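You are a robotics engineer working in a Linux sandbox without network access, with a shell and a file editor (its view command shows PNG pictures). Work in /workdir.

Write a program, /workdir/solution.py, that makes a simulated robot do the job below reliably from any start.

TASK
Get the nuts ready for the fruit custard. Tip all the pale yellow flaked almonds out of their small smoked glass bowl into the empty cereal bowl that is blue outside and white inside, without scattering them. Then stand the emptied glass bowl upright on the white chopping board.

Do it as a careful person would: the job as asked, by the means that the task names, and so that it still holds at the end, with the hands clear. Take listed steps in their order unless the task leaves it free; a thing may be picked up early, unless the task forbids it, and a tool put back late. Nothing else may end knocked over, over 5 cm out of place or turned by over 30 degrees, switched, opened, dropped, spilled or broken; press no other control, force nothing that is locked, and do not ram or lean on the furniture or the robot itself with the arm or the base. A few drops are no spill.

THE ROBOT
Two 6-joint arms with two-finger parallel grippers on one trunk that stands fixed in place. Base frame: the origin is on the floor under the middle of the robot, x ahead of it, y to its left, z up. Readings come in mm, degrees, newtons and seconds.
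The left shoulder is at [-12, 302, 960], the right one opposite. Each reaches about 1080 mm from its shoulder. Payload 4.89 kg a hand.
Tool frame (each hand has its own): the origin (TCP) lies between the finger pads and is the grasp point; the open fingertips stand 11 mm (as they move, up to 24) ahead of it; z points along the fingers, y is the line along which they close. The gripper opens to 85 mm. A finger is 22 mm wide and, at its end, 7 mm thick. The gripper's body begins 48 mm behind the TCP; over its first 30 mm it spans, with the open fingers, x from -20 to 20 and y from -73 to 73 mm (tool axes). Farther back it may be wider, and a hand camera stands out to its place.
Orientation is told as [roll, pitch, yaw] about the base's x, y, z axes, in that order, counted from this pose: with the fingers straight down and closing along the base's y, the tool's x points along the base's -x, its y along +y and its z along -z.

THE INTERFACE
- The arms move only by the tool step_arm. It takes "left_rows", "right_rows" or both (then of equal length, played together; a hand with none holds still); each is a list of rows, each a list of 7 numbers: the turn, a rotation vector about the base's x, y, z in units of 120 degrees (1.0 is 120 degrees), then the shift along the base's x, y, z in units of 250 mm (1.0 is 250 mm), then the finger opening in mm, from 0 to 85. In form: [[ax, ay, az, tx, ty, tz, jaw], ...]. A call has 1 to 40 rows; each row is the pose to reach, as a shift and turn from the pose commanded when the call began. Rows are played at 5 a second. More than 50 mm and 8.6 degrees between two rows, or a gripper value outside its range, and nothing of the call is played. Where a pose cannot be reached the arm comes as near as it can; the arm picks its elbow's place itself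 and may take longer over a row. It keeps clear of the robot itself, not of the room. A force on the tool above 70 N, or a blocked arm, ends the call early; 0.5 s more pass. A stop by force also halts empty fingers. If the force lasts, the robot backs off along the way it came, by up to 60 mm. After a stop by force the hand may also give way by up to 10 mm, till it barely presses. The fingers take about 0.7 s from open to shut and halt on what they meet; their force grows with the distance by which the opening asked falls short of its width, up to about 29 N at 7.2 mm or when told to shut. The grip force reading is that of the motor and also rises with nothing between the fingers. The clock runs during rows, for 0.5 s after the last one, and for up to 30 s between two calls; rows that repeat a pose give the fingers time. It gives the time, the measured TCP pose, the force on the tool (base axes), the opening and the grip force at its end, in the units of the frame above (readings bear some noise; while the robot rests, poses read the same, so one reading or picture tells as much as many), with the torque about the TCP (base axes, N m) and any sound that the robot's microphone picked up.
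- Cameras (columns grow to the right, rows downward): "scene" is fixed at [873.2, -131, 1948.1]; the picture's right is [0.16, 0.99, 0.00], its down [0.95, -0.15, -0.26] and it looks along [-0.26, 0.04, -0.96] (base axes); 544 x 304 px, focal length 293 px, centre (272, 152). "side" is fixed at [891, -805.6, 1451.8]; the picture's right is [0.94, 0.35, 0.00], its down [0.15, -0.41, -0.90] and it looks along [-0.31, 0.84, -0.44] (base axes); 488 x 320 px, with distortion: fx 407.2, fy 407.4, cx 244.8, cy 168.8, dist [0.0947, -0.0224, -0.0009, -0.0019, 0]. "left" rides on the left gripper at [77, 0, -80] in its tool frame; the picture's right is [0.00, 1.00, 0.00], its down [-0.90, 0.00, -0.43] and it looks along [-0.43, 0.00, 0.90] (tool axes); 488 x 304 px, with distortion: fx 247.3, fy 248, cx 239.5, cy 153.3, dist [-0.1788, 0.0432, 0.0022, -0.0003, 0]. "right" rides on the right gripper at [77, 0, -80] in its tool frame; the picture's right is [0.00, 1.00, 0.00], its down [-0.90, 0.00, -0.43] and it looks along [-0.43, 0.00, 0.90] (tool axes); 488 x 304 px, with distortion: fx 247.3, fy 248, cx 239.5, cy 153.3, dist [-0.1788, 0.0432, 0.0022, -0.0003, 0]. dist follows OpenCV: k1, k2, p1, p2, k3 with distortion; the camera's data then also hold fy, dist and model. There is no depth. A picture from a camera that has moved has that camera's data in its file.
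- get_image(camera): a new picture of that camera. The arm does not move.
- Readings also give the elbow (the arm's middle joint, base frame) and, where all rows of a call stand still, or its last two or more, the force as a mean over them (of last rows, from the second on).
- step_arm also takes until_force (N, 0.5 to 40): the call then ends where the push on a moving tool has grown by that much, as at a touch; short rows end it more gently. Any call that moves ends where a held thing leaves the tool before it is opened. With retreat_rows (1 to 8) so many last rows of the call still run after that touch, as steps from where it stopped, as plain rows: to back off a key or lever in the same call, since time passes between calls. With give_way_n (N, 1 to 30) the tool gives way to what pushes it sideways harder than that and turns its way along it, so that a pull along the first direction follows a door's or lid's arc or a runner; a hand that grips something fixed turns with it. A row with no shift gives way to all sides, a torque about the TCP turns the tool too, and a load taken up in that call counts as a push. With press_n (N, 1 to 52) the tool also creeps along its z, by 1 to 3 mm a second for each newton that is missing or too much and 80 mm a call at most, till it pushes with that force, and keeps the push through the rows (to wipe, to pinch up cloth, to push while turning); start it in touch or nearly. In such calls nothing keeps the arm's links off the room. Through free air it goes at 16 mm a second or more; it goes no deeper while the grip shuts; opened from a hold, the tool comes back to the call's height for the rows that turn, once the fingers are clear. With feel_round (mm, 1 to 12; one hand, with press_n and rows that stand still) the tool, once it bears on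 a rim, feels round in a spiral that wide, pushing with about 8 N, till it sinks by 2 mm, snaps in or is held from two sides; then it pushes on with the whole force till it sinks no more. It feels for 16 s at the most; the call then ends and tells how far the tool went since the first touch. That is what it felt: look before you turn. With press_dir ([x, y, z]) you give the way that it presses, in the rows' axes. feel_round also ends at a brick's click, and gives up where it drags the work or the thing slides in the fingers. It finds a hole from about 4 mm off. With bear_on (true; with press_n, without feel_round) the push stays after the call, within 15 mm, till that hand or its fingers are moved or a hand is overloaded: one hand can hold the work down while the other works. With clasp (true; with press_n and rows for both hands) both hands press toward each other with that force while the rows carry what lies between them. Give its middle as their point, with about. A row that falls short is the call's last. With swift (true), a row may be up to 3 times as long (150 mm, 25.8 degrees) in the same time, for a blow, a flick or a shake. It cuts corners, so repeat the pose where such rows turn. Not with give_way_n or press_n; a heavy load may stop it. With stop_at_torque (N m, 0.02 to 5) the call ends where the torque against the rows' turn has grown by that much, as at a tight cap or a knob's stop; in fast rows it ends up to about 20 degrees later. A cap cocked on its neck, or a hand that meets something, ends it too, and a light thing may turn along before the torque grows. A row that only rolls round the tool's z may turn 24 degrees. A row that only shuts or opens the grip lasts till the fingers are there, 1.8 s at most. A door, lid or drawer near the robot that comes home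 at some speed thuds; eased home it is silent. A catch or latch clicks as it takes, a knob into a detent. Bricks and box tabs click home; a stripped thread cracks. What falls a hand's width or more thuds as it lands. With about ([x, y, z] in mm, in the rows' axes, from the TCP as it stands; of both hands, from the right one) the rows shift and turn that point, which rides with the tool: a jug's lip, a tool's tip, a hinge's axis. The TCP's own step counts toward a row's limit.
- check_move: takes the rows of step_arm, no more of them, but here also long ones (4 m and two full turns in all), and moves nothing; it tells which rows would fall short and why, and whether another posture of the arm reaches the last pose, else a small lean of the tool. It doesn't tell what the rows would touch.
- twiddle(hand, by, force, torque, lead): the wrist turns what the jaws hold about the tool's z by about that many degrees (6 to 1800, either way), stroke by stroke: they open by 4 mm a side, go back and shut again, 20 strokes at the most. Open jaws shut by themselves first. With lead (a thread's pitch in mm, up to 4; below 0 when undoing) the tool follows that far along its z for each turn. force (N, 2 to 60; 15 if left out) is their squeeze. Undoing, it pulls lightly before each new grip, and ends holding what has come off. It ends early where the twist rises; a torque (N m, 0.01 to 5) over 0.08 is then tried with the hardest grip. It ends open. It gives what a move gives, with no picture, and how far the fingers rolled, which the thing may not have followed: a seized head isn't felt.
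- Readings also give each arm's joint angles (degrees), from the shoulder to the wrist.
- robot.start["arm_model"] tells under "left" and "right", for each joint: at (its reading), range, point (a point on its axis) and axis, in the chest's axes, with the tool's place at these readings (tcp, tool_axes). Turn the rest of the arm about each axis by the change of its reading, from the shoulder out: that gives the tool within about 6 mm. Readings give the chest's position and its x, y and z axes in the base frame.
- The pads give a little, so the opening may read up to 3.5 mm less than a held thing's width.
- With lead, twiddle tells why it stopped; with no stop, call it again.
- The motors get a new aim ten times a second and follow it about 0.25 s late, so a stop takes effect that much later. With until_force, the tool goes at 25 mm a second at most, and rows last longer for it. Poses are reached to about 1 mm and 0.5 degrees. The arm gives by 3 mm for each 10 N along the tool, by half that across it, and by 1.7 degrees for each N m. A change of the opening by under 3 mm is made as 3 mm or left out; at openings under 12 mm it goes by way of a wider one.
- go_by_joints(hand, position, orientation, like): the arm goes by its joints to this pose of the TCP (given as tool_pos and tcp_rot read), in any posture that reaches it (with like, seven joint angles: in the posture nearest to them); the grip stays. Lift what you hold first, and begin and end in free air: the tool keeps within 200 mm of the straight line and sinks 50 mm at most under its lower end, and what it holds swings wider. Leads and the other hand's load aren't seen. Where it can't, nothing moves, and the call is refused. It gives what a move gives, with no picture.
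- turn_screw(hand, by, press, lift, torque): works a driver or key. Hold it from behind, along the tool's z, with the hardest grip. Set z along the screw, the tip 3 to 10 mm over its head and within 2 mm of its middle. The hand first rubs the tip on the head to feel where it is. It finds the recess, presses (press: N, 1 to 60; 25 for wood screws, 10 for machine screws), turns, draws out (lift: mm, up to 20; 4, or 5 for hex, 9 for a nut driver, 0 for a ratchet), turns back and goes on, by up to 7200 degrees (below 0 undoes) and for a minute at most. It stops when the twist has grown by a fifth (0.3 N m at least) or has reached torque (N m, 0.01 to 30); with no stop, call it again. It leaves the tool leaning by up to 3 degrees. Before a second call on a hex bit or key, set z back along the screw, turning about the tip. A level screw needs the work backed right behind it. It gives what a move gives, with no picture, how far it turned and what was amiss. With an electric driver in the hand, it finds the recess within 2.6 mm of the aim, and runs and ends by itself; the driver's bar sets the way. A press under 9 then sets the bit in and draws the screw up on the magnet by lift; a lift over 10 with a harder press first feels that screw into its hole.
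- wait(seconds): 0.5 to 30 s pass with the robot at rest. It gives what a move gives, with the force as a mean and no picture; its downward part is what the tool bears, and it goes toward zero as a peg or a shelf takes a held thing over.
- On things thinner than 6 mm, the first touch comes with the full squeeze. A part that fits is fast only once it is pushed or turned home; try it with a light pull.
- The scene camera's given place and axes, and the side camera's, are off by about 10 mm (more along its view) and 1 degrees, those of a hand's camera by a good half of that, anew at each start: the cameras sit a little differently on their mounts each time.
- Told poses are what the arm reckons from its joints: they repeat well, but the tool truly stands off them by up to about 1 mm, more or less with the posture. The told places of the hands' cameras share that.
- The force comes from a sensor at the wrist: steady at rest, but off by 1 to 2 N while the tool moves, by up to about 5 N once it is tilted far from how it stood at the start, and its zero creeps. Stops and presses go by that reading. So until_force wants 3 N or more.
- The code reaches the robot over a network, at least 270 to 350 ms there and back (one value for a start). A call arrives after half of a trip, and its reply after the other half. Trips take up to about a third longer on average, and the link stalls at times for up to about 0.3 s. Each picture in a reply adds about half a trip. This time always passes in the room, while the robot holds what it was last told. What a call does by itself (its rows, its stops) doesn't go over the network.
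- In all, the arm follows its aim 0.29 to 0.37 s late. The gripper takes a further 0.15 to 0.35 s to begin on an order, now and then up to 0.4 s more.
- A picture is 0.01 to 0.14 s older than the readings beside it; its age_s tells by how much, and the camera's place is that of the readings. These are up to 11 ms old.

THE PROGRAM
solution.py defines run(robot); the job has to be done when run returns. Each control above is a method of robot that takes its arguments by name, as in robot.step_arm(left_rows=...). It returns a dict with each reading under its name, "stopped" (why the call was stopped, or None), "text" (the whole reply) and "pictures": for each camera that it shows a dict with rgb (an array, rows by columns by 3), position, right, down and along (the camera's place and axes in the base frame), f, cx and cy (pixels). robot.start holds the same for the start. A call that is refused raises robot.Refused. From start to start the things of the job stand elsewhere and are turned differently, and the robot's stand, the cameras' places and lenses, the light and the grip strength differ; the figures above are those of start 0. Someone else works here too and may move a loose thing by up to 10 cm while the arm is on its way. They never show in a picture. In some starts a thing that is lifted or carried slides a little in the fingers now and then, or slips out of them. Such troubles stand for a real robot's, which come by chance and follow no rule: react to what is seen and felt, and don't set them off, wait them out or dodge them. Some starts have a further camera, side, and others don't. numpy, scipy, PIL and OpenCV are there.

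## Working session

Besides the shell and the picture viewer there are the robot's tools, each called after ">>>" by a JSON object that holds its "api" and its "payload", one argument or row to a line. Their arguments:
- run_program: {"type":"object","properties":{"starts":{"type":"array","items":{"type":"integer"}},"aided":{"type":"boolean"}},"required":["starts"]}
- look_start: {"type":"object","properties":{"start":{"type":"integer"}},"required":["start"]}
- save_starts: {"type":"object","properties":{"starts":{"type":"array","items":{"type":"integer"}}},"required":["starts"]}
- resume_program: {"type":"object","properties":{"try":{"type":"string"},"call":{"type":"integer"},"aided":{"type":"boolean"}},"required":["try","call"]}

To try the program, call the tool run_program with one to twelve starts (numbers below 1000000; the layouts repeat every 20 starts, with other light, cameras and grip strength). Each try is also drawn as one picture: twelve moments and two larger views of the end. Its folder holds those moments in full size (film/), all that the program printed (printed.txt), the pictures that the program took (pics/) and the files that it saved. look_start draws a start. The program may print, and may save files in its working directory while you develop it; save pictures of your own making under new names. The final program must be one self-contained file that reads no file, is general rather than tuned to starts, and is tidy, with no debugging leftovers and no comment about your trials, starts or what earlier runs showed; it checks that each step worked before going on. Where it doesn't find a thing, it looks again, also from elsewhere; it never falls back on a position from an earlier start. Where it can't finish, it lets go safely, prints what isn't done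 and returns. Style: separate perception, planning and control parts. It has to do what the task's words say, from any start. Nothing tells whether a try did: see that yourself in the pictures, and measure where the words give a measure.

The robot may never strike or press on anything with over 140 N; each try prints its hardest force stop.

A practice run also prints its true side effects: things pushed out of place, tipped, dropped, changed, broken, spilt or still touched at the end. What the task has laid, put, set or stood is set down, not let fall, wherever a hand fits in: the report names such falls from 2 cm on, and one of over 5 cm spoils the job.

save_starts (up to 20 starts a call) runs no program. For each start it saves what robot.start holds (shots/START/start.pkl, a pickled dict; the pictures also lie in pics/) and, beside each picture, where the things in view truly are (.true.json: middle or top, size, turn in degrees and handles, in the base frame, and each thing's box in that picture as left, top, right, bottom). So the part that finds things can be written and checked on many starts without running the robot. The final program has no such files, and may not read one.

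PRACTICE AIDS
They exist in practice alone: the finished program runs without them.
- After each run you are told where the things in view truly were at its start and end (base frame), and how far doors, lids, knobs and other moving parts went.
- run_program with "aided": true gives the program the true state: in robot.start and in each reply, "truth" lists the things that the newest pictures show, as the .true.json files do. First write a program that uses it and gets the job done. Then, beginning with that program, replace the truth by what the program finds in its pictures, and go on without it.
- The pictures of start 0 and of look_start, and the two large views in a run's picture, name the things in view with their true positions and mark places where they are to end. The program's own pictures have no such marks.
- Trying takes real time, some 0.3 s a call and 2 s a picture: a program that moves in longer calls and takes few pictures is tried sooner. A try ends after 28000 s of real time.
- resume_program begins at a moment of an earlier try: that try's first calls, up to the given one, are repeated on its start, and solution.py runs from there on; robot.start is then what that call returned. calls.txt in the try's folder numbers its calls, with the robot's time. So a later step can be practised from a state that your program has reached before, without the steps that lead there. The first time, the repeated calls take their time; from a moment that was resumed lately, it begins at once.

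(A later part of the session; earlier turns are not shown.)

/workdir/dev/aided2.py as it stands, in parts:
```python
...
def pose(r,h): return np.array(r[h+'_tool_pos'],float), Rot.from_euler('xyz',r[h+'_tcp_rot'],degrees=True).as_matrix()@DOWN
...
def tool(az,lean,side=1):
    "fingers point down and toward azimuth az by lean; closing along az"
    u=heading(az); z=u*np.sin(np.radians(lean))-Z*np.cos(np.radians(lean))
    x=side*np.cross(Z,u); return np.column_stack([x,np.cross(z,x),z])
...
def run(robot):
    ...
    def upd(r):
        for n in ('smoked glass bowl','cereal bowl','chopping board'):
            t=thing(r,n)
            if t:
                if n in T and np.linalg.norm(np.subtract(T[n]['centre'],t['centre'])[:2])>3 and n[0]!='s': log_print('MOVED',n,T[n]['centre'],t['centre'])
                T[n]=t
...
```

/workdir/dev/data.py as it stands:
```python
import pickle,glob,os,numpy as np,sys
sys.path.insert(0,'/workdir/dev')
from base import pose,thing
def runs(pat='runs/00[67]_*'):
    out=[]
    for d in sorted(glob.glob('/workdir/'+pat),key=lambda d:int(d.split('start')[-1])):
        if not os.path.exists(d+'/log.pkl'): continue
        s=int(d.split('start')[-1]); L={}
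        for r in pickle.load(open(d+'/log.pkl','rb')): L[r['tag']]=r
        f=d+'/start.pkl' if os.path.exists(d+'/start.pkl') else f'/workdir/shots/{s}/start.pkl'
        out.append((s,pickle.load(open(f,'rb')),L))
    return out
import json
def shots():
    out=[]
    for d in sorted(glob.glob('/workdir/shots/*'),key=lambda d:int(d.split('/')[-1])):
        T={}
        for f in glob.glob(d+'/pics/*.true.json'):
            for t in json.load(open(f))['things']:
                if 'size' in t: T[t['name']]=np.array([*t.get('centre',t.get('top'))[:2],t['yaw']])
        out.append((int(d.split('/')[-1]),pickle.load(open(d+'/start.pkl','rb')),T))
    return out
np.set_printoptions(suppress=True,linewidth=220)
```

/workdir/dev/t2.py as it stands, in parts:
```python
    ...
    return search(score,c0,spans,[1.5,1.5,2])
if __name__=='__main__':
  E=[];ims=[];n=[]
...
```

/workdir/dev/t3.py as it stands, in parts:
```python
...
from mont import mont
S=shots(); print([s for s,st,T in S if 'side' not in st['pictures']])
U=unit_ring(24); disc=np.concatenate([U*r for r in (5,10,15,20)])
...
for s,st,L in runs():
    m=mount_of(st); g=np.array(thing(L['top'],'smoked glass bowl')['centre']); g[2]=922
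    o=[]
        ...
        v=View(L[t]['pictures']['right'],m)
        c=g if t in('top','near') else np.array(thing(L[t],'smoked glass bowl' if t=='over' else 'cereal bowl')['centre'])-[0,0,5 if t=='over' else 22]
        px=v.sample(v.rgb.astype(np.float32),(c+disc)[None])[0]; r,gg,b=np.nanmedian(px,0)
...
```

View /workdir/pics/a.png

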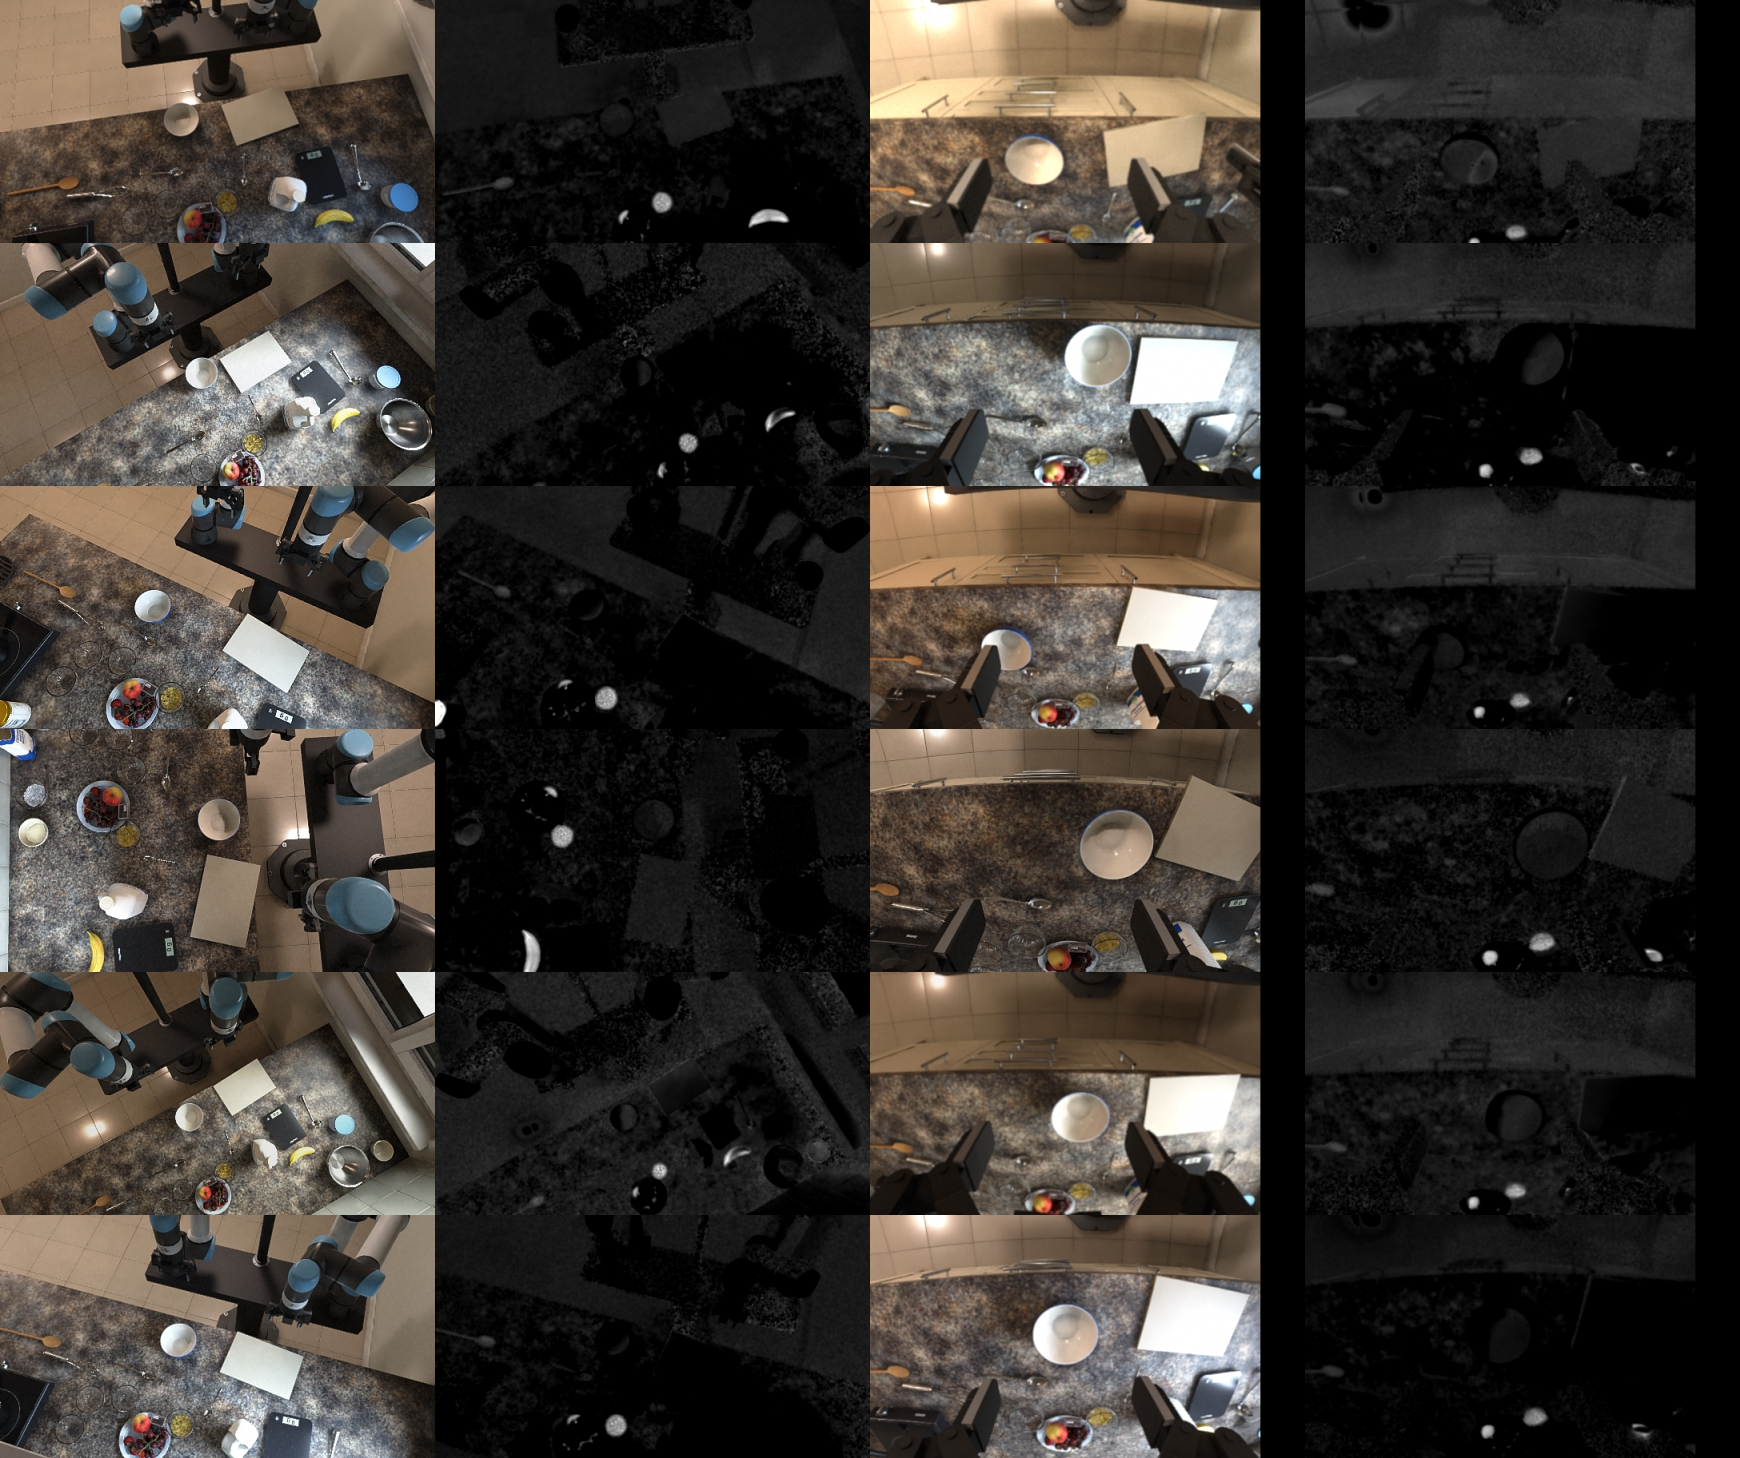

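```bash
cd /workdir/dev; cat > part0_head.py <<'E'
"""Tip the flaked almonds into the cereal bowl, then stand their glass bowl on the chopping board.

The glass bowl is wider than the jaws, so the right hand pinches its wall and tips it over the
opposite lip. Lengths are in mm and angles in degrees, in the base frame unless said otherwise.
"""
import itertools
from collections import namedtuple

import cv2
import numpy as np
from scipy.spatial.transform import Rotation

# The things of the job.
GLASS_RADIUS = 54.0
GLASS_HEIGHT = 53.0
GLASS_WALL_LEAN = 17.0            # of the wall below the rim, from the vertical
HEAP_HEIGHT = 22.0
CEREAL_RADIUS = 74.5
CEREAL_HEIGHT = 68.0
BOARD_SIZE = (300.0, 200.0)
BOARD_HEIGHT = 12.0
USUAL_WORKTOP = 900.0             # only seeds the search: the height is then measured

# The hand, in its tool frame.
FULL_OPENING = 85.0
FINGER_WIDTH = 22.0
PAD_LENGTH = 37.5
TIP_OPEN, TIP_SHUT = 11.0, 24.0

UP = np.array([0.0, 0.0, 1.0])
FINGERS_DOWN = np.diag([-1.0, 1.0, -1.0])

Pose = namedtuple("Pose", "point axes")


class Trouble(Exception):
    """The job cannot go on."""


class GripLost(Trouble):
    """The glass bowl is not in the fingers."""


# ---------------------------------------------------------------------------------- geometry

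def heading(azimuth):
    return np.array([np.cos(np.radians(azimuth)), np.sin(np.radians(azimuth)), 0.0])


def azimuth_of(vector):
    return np.degrees(np.arctan2(vector[1], vector[0]))


def turn(axis, angle):
    return Rotation.from_rotvec(np.radians(angle) * np.asarray(axis, float)).as_matrix()


def ring(count):
    return np.array([heading(360.0 * k / count) for k in range(count)])


def apart(a, b):
    """Distance between two points as seen from above."""
    return np.hypot(a[0] - b[0], a[1] - b[1])


def compose(a, b):
    return Pose(a.point + a.axes @ b.point, a.axes @ b.axes)


def inverse(pose):
    return Pose(-pose.axes.T @ pose.point, pose.axes.T)


def shifted(pose, shift):
    return Pose(pose.point + shift, pose.axes)


def tool_pose(reading, hand):
    angles = Rotation.from_euler("xyz", reading[hand + "_tcp_rot"], degrees=True)
    return Pose(np.array(reading[hand + "_tool_pos"], float), angles.as_matrix() @ FINGERS_DOWN)


def camera_pose(picture):
    axes = np.column_stack([picture["right"], picture["down"], picture["along"]])
    return Pose(np.array(picture["position"], float), axes)


E
cat > part1_see.py <<'E'
# -------------------------------------------------------------------------------- perception

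class Mount:
    """Where a hand's camera sits in the tool frame: as told, and how far it is off that."""

    def __init__(self, start, hand):
        self.told = compose(inverse(tool_pose(start, hand)), camera_pose(start["pictures"][hand]))
        self.error = np.zeros(3)


class View:
    """A picture with its camera model. Whatever it does not show is sampled as NaN."""

    def __init__(self, picture, mount=None, opening=FULL_OPENING):
        self.camera = camera_pose(picture)
        self.lens = np.array([[picture["f"], 0, picture["cx"]],
                              [0, picture.get("fy", picture["f"]), picture["cy"]], [0, 0, 1]])
        self.distortion = np.array(picture.get("dist", np.zeros(5)), float)
        rgb = cv2.GaussianBlur(picture["rgb"].astype(np.float32), (0, 0), 0.7)
        red, green, blue = np.moveaxis(np.log(rgb + 8), 2, 0)
        self.whole = np.log(rgb.mean(axis=2) + 6)
        self.light = self.whole.copy()
        self.yellow = green - blue - np.abs(red - green - 0.05)
        self.red = red - green
        self.blue = blue - red
        if mount is not None:
            self.tool = compose(self.camera, inverse(mount.told))
            self.camera = shifted(self.camera, self.tool.axes @ mount.error)
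            fingers = self._finger_mask(shifted(mount.told, mount.error), opening)
            for image in (self.light, self.yellow, self.red, self.blue):
                image[fingers] = np.nan

    def _finger_mask(self, camera, opening):
        """The pixels whose rays meet a finger or its links, each taken as a box."""
        rows, columns = self.light.shape
        pixels = np.dstack(np.meshgrid(np.arange(columns), np.arange(rows))).astype(np.float32)
        flat = cv2.undistortPoints(pixels.reshape(-1, 1, 2), self.lens, self.distortion)[:, 0]
        rays = camera.axes @ np.vstack([flat.T, np.ones(len(flat))])
        tip = TIP_SHUT - (TIP_SHUT - TIP_OPEN) * (opening / FULL_OPENING) ** 2
        boxes = [[[-13, opening / 2 - 2, -60], [13, opening / 2 + 16, tip + 2]],
                 [[-22, opening / 2, -80], [22, 80, tip - 32]]]
        mask = np.zeros(len(flat), bool)
        for box, side in itertools.product(boxes, (-1, 1)):
            hits = (np.array(box) * [1, side, 1] - camera.point)[:, :, None] / (rays + 1e-9)
            mask |= hits.min(axis=0).max(axis=0) < hits.max(axis=0).min(axis=0)
        return mask.reshape(rows, columns)

    def sample(self, image, points):
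        """The image's values at a two-dimensional array of points in the room."""
        local = (points - self.camera.point) @ self.camera.axes
        depth = np.maximum(local[..., 2], 1.0)
        x, y = local[..., 0] / depth, local[..., 1] / depth
        k1, k2, p1, p2, k3 = self.distortion
        r2 = x * x + y * y
        gain = 1 + r2 * (k1 + r2 * (k2 + r2 * k3))
        u = self.lens[0, 0] * (x * gain + 2 * p1 * x * y + p2 * (r2 + 2 * x * x)) + self.lens[0, 2]
        v = self.lens[1, 1] * (y * gain + p1 * (r2 + 2 * y * y) + 2 * p2 * x * y) + self.lens[1, 2]
        u = np.where((local[..., 2] > 10) & (r2 < 2.5), u, -9.0)
        return cv2.remap(image, u.astype(np.float32), v.astype(np.float32), cv2.INTER_LINEAR,
                         borderValue=float("nan"))


class Area:
    """A level square of cells, on which pictures are laid out as if seen from above."""

    def __init__(self, middle, reach, cell):
        self.cell = cell
        self.points = np.asarray(middle, float) + self.offsets(reach)

    def offsets(self, reach):
        steps = np.arange(-int(reach / self.cell), int(reach / self.cell) + 1) * self.cell
        x, y = np.meshgrid(steps, steps, indexing="ij")
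        return np.dstack([x, y, np.zeros_like(x)])

    def disc(self, radius):
        return np.linalg.norm(self.offsets(radius), axis=2) <= radius

    def peaks(self, score, least, spacing):
        """The places that score at least so much, best first."""
        score = score.copy()
        while score.max() >= least:
            place = self.points[np.unravel_index(score.argmax(), score.shape)]
            yield place
            score[np.linalg.norm(self.points - place, axis=2) < spacing] = -np.inf


def correlate(image, kernel):
    return cv2.filter2D(np.nan_to_num(image).astype(np.float32), -1, kernel.astype(np.float32),
                        borderType=cv2.BORDER_CONSTANT)


def mean_under(image, mask, least_seen=0.3):
    """The mean of what is seen under a mask, with the mask laid on every cell in turn."""
    seen = correlate(np.isfinite(image), mask)
    return correlate(image, mask) / np.maximum(seen, least_seen * mask.sum())


def maximise(score, start, spans, steps):
    """Search a grid about the start, then ever finer grids about the best so far."""
    best, spans, steps = (np.array(values, float) for values in (start, spans, steps))
    for _ in range(4):
        ranges = [np.arange(-round(span / step), round(span / step) + 1) * step
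                  for span, step in zip(spans, steps)]
        trials = best + np.array(list(itertools.product(*ranges)))
        scores = np.concatenate([score(trials[k:k + 500]) for k in range(0, len(trials), 500)])
        best, spans, steps = trials[scores.argmax()], np.minimum(spans, steps), steps / 2
    return best, scores.max()


def pad_edges():
    """Points on the edges of the wide open pads, each with the way to its brighter side."""
    points, brighter = [], []
    x, tip, root = FINGER_WIDTH / 2, TIP_OPEN, TIP_OPEN - PAD_LENGTH
    for side in (-1, 1):
        face, rubber, back = (side * (FULL_OPENING / 2 + depth) for depth in (0, 1, 7.5))
        for a, b, way in (((2 - x, face, tip), (x - 2, face, tip), (0, 0, 1)),
                          ((-x, face, tip - 2), (-x, face, root + 4), (-1, 0, 0)),
                          ((x, rubber, tip - 2), (x, rubber, root + 2), (0, side, 0)),
                          ((x, back, tip - 12), (x, back, root + 2), (0, -side, 0))):
            points.extend(np.linspace(a, b, 12))
            brighter.extend([way] * 12)
    return np.array(points), np.array(brighter, float)


def measure_mount_error(view):
    """How far a hand's camera sits off its place, from where it sees its own open pads."""
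    points, brighter = (part @ view.tool.axes.T for part in pad_edges())
    points += view.tool.point
    rays = points - view.camera.point
    rays /= np.linalg.norm(rays, axis=1, keepdims=True)
    aside = 0.7 * brighter / np.linalg.norm(np.cross(brighter, rays), axis=1, keepdims=True)

    def contrast(errors):
        moved = points - (errors @ view.tool.axes.T)[:, None]
        rise = view.sample(view.whole, moved + aside) - view.sample(view.whole, moved - aside)
        return np.nan_to_num(np.tanh(rise / 0.5)).mean(axis=1)

    error, quality = maximise(contrast, np.zeros(3), (15, 15, 22), (1.5, 1.5, 2))
    return error if quality > 0.4 else None


def heap_score(view, area):
    """High where a round yellow patch of the heap's size lies, with no yellow or red round it."""
    yellow = view.sample(view.yellow, area.points)
    red = view.sample(view.red, area.points)
    offsets = area.offsets(62)
    radius = np.linalg.norm(offsets, axis=2)
    inside, outside = [], []
    for way in ring(6):
        sector = offsets @ way >= 0.85 * radius
        inside.append(mean_under(yellow, sector & (radius > 10) & (radius < 28)))
        outside.append(mean_under(yellow, sector & (radius > 46) & (radius < 62)))
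    reddish = mean_under(np.maximum(red - 0.4, 0), area.disc(40))
    return np.min(inside, axis=0) - np.max(outside, axis=0).clip(0) - 2 * reddish


def outline_score(view, area, depth_inside):
    """High where a bright, plain patch has the given outline.

    depth_inside holds one mask for each way that the thing may be turned: how far each cell lies
    inside the outline. Each cell of the result has the score of its best mask.
    """
    light = view.sample(view.light, area.points)
    almonds = np.nan_to_num(view.sample(view.yellow, area.points)) > 0.45
    light[cv2.dilate(almonds.astype(np.uint8), area.disc(8).astype(np.uint8)) > 0] = np.nan
    fine = np.array(np.gradient(light, area.cell))
    rough = np.tanh(np.hypot(*fine) / 0.03)
    slope = np.array([mean_under(part, area.disc(5)) for part in fine])
    slope /= np.sqrt(slope[0] ** 2 + slope[1] ** 2 + 0.02 ** 2)
    scores = []
    for depth in depth_inside:
        edge = np.maximum(1 - np.abs(depth) / area.cell, 0)
        edge /= edge.sum()
        inward = np.gradient(depth, area.cell)
        seen = np.maximum(correlate(np.isfinite(rough), edge), 0.5)
        fit = sum(correlate(slope[k], edge * inward[k]) for k in (0, 1)) / seen
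        scores.append(fit - mean_under(rough, depth > 12))
    return np.max(scores, axis=0)


def cereal_score(view, area):
    radius = np.linalg.norm(area.offsets(CEREAL_RADIUS + 10), axis=2)
    return outline_score(view, area, [CEREAL_RADIUS - radius])


def board_score(view, area):
    offsets = area.offsets(np.hypot(*BOARD_SIZE) / 2 + 10)
    return outline_score(view, area, [
        np.minimum(BOARD_SIZE[0] / 2 - np.abs(offsets @ heading(angle)),
                   BOARD_SIZE[1] / 2 - np.abs(offsets @ heading(angle + 90)))
        for angle in range(0, 180, 3)])


def agreed_score(score, views, area):
    """The views' scores added up, allowing for cameras that are a little off their places."""
    slack = area.disc(20).astype(np.uint8)
    maps = [score(view, area).clip(0) for view in views]
    return sum(0.7 * cv2.dilate(each, slack) + 0.3 * each for each in maps)


def blueness_outside(views, rim):
    """How much bluer than its inside a bowl's outer wall looks, in the view that shows it best."""
    wall = rim + np.array([ring(36) * (CEREAL_RADIUS - 0.3 * down) - UP * down
                           for down in (3, 10, 20, 30)])
    inside = rim + np.array([ring(12) * radius for radius in (30, 50)])
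    found = [0.0]
    for view in views:
        outer, inner = view.sample(view.blue, wall), view.sample(view.blue, inside)
        if np.isfinite(outer).mean() > 0.5 and np.isfinite(inner).any():
            found.append(np.nanpercentile(outer, 95) - np.nanmedian(inner))
    return max(found)


def rim_darkness(view, centres, axes):
    """How well the glass bowl's rim, a thin dark line, shows for each of these poses of it."""
    outward = ring(90) @ np.swapaxes(axes, -1, -2)
    points = centres[:, None] + GLASS_RADIUS * outward
    along = np.cross(axes[..., None, :, 2], outward)
    aside = np.cross(points - view.camera.point, along)
    aside *= 2.2 / np.linalg.norm(aside, axis=2, keepdims=True)
    beside = np.minimum(view.sample(view.light, points + aside),
                        view.sample(view.light, points - aside))
    darker = np.maximum(beside - view.sample(view.light, points), -0.05)
    return np.nan_to_num(np.tanh(darker / 0.5)).mean(axis=1)


def fit_standing_rim(view, guess, across, upward):
    """The middle of an upright glass bowl's rim near the guess, and how clearly it shows."""
    return maximise(lambda centres: rim_darkness(view, centres, np.eye(3)),
                    guess, (across, across, upward), (2, 2, 3))


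def fit_held_rim(view, hold):
    """The pose of the held bowl in the tool frame, and how clearly its rim shows there.

    Between flat pads the wall can slide along the fingers, and twist or rock a little.
    """
    def poses(moves):
        twist = Rotation.from_euler("yx", moves[:, 2:], degrees=True).as_matrix()
        slide = moves[:, :1] * [1, 0, 0] + moves[:, 1:2] * [0, 0, 1]
        return twist @ hold.point + slide, twist @ hold.axes

    def darkness(moves):
        centres, axes = poses(moves)
        return rim_darkness(view, view.tool.point + centres @ view.tool.axes.T,
                            view.tool.axes @ axes)

    move, quality = maximise(darkness, (0, 8, 0, 0), (8, 18, 9, 4), (2, 2, 3, 2))
    centres, axes = poses(move[None])
    return Pose(centres[0], axes[0]), quality


E
cat > lib.py <<'E'
import glob
exec(''.join(open(f).read() for f in sorted(glob.glob('/workdir/dev/part[0-9]_*.py'))))
E
cat > t4.py <<'E'
from data import *; from lib import *; import time
def views(st):
    V={}
    for c,p in st['pictures'].items():
        if c in('left','right'):
            m=Mount(st,c); e=measure_mount_error(View(p,m))
            if e is None: print('nocal',c)
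            else: m.error=e
            V[c]=View(p,m)
        else: V[c]=View(p)
    return V
def report(score,A,V,true):
    d=np.linalg.norm(A.points[...,:2]-true[:2],axis=2); o=[]
    for c in ('scene','side','left','right'):
        S=score(V[c],A); o.append(f'{S[d<45].max():5.2f}/{S[d>70].max():4.2f}')
    S=agreed_score(score,V.values(),A); i=np.unravel_index(S.argmax(),S.shape)
    return ' '.join(o)+f' | {S[d<45].max():4.2f}/{S[d>70].max():4.2f} e{d[i]:3.0f}'
if __name__=='__main__':
  for s,st,T in shots()[::3]:
    t=time.time(); V=views(st); t1=time.time()
    print(s,'H',report(heap_score,Area([700,0,922],700,4),V,T['smoked glass bowl']),end='  ')
    print('C',report(cereal_score,Area([700,0,968],700,4),V,T['cereal bowl']),round(blueness_outside(V.values(),np.array([*T['cereal bowl'][:2],968])),2),end='  ')
    print('B',report(board_score,Area([700,0,912],700,5),V,T['chopping board']),round(t1-t,1),round(time.time()-t1,1))
E
python3 t4.py
```

```text
0 H  0.49/0.20  0.44/0.30  0.30/0.02  0.32/0.03 | 1.41/0.44 e  3  C  0.21/0.41  0.27/0.33  0.71/0.28  0.74/0.43 | 1.90/0.86 e  2 1.39  B  0.73/0.44  0.64/0.31  0.73/0.38  0.73/0.40 | 2.77/1.05 e  2 1.0 22.8
3 H  0.46/0.21  0.34/0.56  0.42/0.17  0.42/0.35 | 1.43/0.56 e  9  C  0.16/0.38 -0.24/0.39  0.59/0.30  0.31/0.38 | 0.96/0.75 e  3 1.24  B  0.80/0.47  0.68/0.27  0.87/0.38  0.78/0.39 | 2.73/1.01 e  0 1.0 24.3
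6 H  0.47/0.02  0.35/0.57  0.35/0.09  0.37/0.18 | 1.37/0.57 e  2  C  0.65/0.45  0.44/0.30  0.76/0.36  0.72/0.35 | 2.28/0.51 e  3 1.4  B  0.85/0.41  0.68/0.29  0.82/0.57  0.82/0.52 | 2.86/1.05 e  5 0.5 21.3
9 H  0.46/0.15  0.37/0.55  0.34/0.08  0.48/0.19 | 1.48/0.68 e 15  C  0.51/0.45  0.34/0.47  0.76/0.32  0.72/0.42 | 2.07/0.85 e  2 1.12  B  0.84/0.43  0.73/0.47  0.88/0.40  0.84/0.60 | 2.98/1.26 e  5 0.5 22.4
12 H  0.49/0.20  0.45/0.34  0.38/0.26  0.39/0.22 | 1.62/0.58 e  5  C  0.59/0.36  0.64/0.35  0.74/0.27  0.68/0.36 | 2.40/0.55 e  3 1.22  B  0.82/0.61  0.72/0.42  0.72/0.52  0.66/0.30 | 2.71/1.33 e  4 0.5 24.6
15 H  0.49/0.21  0.47/0.22  0.38/0.28  0.40/0.21 | 1.70/0.54 e  9  C  0.68/0.38  0.55/0.35  0.73/0.30  0.72/0.28 | 2.55/0.56 e  5 1.26  B  0.86/0.40  0.75/0.35  0.86/0.44  0.86/0.53 | 3.27/1.21 e  2 0.6 19.2
18 H  0.50/0.03  0.38/0.08  0.41/0.32  0.41/0.20 | 1.62/0.32 e  6  C  0.64/0.33  0.65/0.45  0.67/0.30  0.65/0.30 | 2.14/0.79 e  3 1.47  B  0.77/0.50  0.73/0.53  0.84/0.58  0.85/0.42 | 2.91/1.13 e  4 0.6 17.7
101 H  0.49/0.15  0.31/0.38  0.35/0.26  0.34/0.27 | 1.33/0.54 e  7  C  0.64/0.46  0.26/0.33  0.70/0.28  0.67/0.32 | 2.00/0.62 e  1 1.49  B  0.88/0.34  0.58/0.34  0.86/0.38  0.86/0.48 | 2.82/1.12 e  2 0.5 17.3
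104 H  0.56/0.13  0.31/0.03  0.40/0.03  0.41/0.23 | 1.52/0.23 e  9  C  0.55/0.42 -0.21/0.42  0.67/0.40  0.56/0.41 | 1.60/0.68 e  4 1.34  B  0.74/0.35  0.72/0.33  0.73/0.48  0.77/0.46 | 2.71/1.08 e  6 0.5 17.9
107 H  0.53/0.07  0.12/0.25  0.33/0.07  0.44/0.35 | 1.30/0.35 e  1  C  0.67/0.42  0.43/0.36  0.71/0.35  0.58/0.30 | 2.27/0.54 e  6 1.39  B  0.83/0.35  0.63/0.47  0.86/0.42  0.80/0.45 | 2.99/1.39 e  5 0.6 19.5
110 H  0.47/0.04  0.43/0.58  0.29/0.02  0.37/0.15 | 1.40/0.58 e  5  C  0.64/0.52  0.51/0.34  0.77/0.35  0.69/0.32 | 2.33/0.63 e  4 1.49  B  0.83/0.45  0.73/0.39  0.85/0.38  0.83/0.47 | 3.03/1.13 e  3 0.6 19.6
113 H  0.49/0.08 -0.03/0.04  0.01/0.03  0.37/0.21 | 0.83/0.21 e  3  C  0.63/0.37  0.26/0.49  0.55/0.30  0.66/0.34 | 1.82/0.49 e  1 1.44  B  0.75/0.44  0.52/0.38  0.75/0.39  0.72/0.45 | 2.36/1.29 e  2 0.5 15.9
116 H  0.51/0.17  0.25/0.52  0.35/0.04  0.49/0.35 | 1.42/0.52 e 13  C  0.60/0.37  0.13/0.60  0.68/0.31  0.54/0.29 | 1.73/0.60 e  2 1.4  B  0.76/0.49  0.57/0.41  0.76/0.36  0.66/0.51 | 2.67/1.41 e  5 0.4 16.4
119 H  0.51/0.12  0.32/0.45 -0.00/0.03  0.44/0.21 | 1.14/0.45 e  1  C  0.62/0.46  0.64/0.28  0.48/0.27  0.62/0.27 | 2.19/0.63 e  3 1.36  B  0.74/0.48  0.68/0.30  0.77/0.39  0.96/0.49 | 2.93/1.05 e  4 0.5 15.5
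122 H  0.48/0.56  0.36/0.65  0.37/0.05  0.38/0.32 | 1.27/0.68 e  4  C  0.61/0.43  0.04/0.29  0.66/0.32  0.55/0.35 | 1.61/0.83 e  3 1.33  B  0.85/0.36  0.63/0.41  0.86/0.41  0.84/0.44 | 2.82/1.19 e  6 0.5 16.3
125 H  0.48/0.17  0.47/0.22  0.36/0.28  0.43/0.17 | 1.63/0.45 e  9  C  0.68/0.55  0.58/0.33  0.76/0.33  0.71/0.37 | 2.55/0.77 e  3 1.46  B  0.83/0.51  0.77/0.30  0.78/0.31  0.85/0.33 | 3.07/1.12 e  8 0.5 15.9
128 H  0.45/0.05  0.35/0.59 -0.00/0.09  0.41/0.24 | 1.17/0.62 e 14  C  0.66/0.33  0.09/0.32  0.71/0.39  0.67/0.34 | 1.96/0.60 e  4 1.38  B  0.77/0.55  0.72/0.31  0.67/0.45  0.74/0.44 | 2.72/0.97 e  8 0.5 19.5
131 H  0.46/0.16  0.37/0.66 -0.00/0.04  0.36/0.22 | 1.16/0.66 e  9  C  0.68/0.30 -0.09/0.44  0.73/0.39  0.58/0.33 | 1.97/0.66 e  1 1.37  B  0.76/0.51  0.66/0.37  0.69/0.42  0.67/0.51 | 2.61/1.01 e  3 0.5 18.9
134 H  0.52/0.07  0.43/0.58  0.49/0.16  0.27/0.43 | 1.50/0.78 e  9  C  0.62/0.35  0.47/0.31  0.76/0.33  0.60/0.30 | 2.01/0.45 e  5 1.33  B  0.74/0.46  0.57/0.31  0.80/0.35  0.76/0.44 | 2.45/0.95 e  5 0.6 19.1
137 H  0.49/0.63  0.32/0.57  0.41/0.03  0.40/0.17 | 1.52/0.63 e 12  C  0.63/0.37 -0.04/0.29  0.69/0.28  0.59/0.41 | 1.81/0.82 e  8 1.29  B  0.88/0.41  0.35/0.36  0.88/0.48  0.87/0.51 | 2.91/1.13 e  5 0.6 17.0
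```

```bash
cd /workdir && ls -la . dev runs | head -120 && cat dev/part0_head.py
```

```text
.:
total 40
drwxr-xr-x  7 agent agent 4096 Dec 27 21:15 .
drwxr-xr-x 22 root  root  4096 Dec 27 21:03 ..
drwxr-xr-x  2 agent agent 4096 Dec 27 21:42 dev
drwxr-xr-x  2 agent agent 4096 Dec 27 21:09 pics
drwxr-xr-x 30 agent agent 4096 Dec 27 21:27 runs
drwxr-xr-x 62 agent agent 4096 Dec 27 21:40 shots
-rw-r--r--  1 agent agent 5637 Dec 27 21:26 solution.py
drwxr-xr-x  3 agent agent 4096 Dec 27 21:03 start0
-rw-r--r--  1 agent agent  719 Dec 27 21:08 summ.py

dev:
total 96
drwxr-xr-x 2 agent agent  4096 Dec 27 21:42 .
drwxr-xr-x 7 agent agent  4096 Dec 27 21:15 ..
-rw-r--r-- 1 agent agent   516 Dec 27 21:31 across.py
-rw-r--r-- 1 agent agent  5499 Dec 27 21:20 aided1.py
-rw-r--r-- 1 agent agent  5637 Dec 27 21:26 aided2.py
-rw-r--r-- 1 agent agent  2218 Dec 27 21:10 base.py
-rw-r--r-- 1 agent agent  1045 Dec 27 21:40 data.py
-rw-r--r-- 1 agent agent  1147 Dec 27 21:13 kin.py
-rw-r--r-- 1 agent agent   100 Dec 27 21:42 lib.py
-rw-r--r-- 1 agent agent   822 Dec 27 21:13 mont.py
-rw-r--r-- 1 agent agent  2151 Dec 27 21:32 p0.py
-rw-r--r-- 1 agent agent  2369 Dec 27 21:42 part0_head.py
-rw-r--r-- 1 agent agent 12073 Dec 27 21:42 part1_see.py
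-rw-r--r-- 1 agent agent   369 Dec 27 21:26 slides.sh
-rw-r--r-- 1 agent agent  1179 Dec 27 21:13 study.py
-rw-r--r-- 1 agent agent   683 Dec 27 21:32 t1.py
-rw-r--r-- 1 agent agent  2148 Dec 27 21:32 t2.py
-rw-r--r-- 1 agent agent  1157 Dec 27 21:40 t3.py
-rw-r--r-- 1 agent agent  1202 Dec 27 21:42 t4.py
-rw-r--r-- 1 agent agent   417 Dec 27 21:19 view.py

runs:
total 120
drwxr-xr-x 30 agent agent 4096 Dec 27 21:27 .
drwxr-xr-x  7 agent agent 4096 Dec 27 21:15 ..
drwxr-xr-x  4 agent agent 4096 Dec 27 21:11 002_start2
drwxr-xr-x  4 agent agent 4096 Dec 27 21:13 003_start2
drwxr-xr-x  4 agent agent 4096 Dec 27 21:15 004_start0
drwxr-xr-x  4 agent agent 4096 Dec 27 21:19 005_start0
drwxr-xr-x  4 agent agent 4096 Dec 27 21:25 006_start1
drwxr-xr-x  4 agent agent 4096 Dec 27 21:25 006_start10
drwxr-xr-x  4 agent agent 4096 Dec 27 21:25 006_start11
drwxr-xr-x  4 agent agent 4096 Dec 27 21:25 006_start12
drwxr-xr-x  4 agent agent 4096 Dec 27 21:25 006_start2
drwxr-xr-x  4 agent agent 4096 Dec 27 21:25 006_start3
drwxr-xr-x  4 agent agent 4096 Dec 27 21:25 006_start4
drwxr-xr-x  4 agent agent 4096 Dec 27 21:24 006_start5
drwxr-xr-x  4 agent agent 4096 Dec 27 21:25 006_start6
drwxr-xr-x  4 agent agent 4096 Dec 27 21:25 006_start7
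drwxr-xr-x  4 agent agent 4096 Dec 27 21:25 006_start8
drwxr-xr-x  4 agent agent 4096 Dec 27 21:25 006_start9
drwxr-xr-x  4 agent agent 4096 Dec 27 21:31 007_start13
drwxr-xr-x  4 agent agent 4096 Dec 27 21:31 007_start14
drwxr-xr-x  4 agent agent 4096 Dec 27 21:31 007_start15
drwxr-xr-x  4 agent agent 4096 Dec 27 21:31 007_start16
drwxr-xr-x  4 agent agent 4096 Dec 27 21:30 007_start17
drwxr-xr-x  4 agent agent 4096 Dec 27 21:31 007_start18
drwxr-xr-x  4 agent agent 4096 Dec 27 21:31 007_start19
drwxr-xr-x  4 agent agent 4096 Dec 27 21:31 007_start20
drwxr-xr-x  4 agent agent 4096 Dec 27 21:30 007_start21
drwxr-xr-x  4 agent agent 4096 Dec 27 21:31 007_start22
drwxr-xr-x  4 agent agent 4096 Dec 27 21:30 007_start23
drwxr-xr-x  4 agent agent 4096 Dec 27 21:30 007_start30
"""Tip the flaked almonds into the cereal bowl, then stand their glass bowl on the chopping board.

The glass bowl is wider than the jaws, so the right hand pinches its wall and tips it over the
opposite lip. Lengths are in mm and angles in degrees, in the base frame unless said otherwise.
"""
import itertools
from collections import namedtuple

import cv2
import numpy as np
from scipy.spatial.transform import Rotation

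# The things of the job.
GLASS_RADIUS = 54.0
GLASS_HEIGHT = 53.0
GLASS_WALL_LEAN = 17.0            # of the wall below the rim, from the vertical
HEAP_HEIGHT = 22.0
CEREAL_RADIUS = 74.5
CEREAL_HEIGHT = 68.0
BOARD_SIZE = (300.0, 200.0)
BOARD_HEIGHT = 12.0
USUAL_WORKTOP = 900.0             # only seeds the search: the height is then measured

# The hand, in its tool frame.
FULL_OPENING = 85.0
FINGER_WIDTH = 22.0
PAD_LENGTH = 37.5
TIP_OPEN, TIP_SHUT = 11.0, 24.0

UP = np.array([0.0, 0.0, 1.0])
FINGERS_DOWN = np.diag([-1.0, 1.0, -1.0])

Pose = namedtuple("Pose", "point axes")


class Trouble(Exception):
    """The job cannot go on."""


class GripLost(Trouble):
    """The glass bowl is not in the fingers."""


# ---------------------------------------------------------------------------------- geometry

def heading(azimuth):
    return np.array([np.cos(np.radians(azimuth)), np.sin(np.radians(azimuth)), 0.0])


def azimuth_of(vector):
    return np.degrees(np.arctan2(vector[1], vector[0]))


def turn(axis, angle):
    return Rotation.from_rotvec(np.radians(angle) * np.asarray(axis, float)).as_matrix()


def ring(count):
    return np.array([heading(360.0 * k / count) for k in range(count)])


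def apart(a, b):
    """Distance between two points as seen from above."""
    return np.hypot(a[0] - b[0], a[1] - b[1])


def compose(a, b):
    return Pose(a.point + a.axes @ b.point, a.axes @ b.axes)


def inverse(pose):
    return Pose(-pose.axes.T @ pose.point, pose.axes.T)


def shifted(pose, shift):
    return Pose(pose.point + shift, pose.axes)


def tool_pose(reading, hand):
    angles = Rotation.from_euler("xyz", reading[hand + "_tcp_rot"], degrees=True)
    return Pose(np.array(reading[hand + "_tool_pos"], float), angles.as_matrix() @ FINGERS_DOWN)


def camera_pose(picture):
    axes = np.column_stack([picture["right"], picture["down"], picture["along"]])
    return Pose(np.array(picture["position"], float), axes)
```

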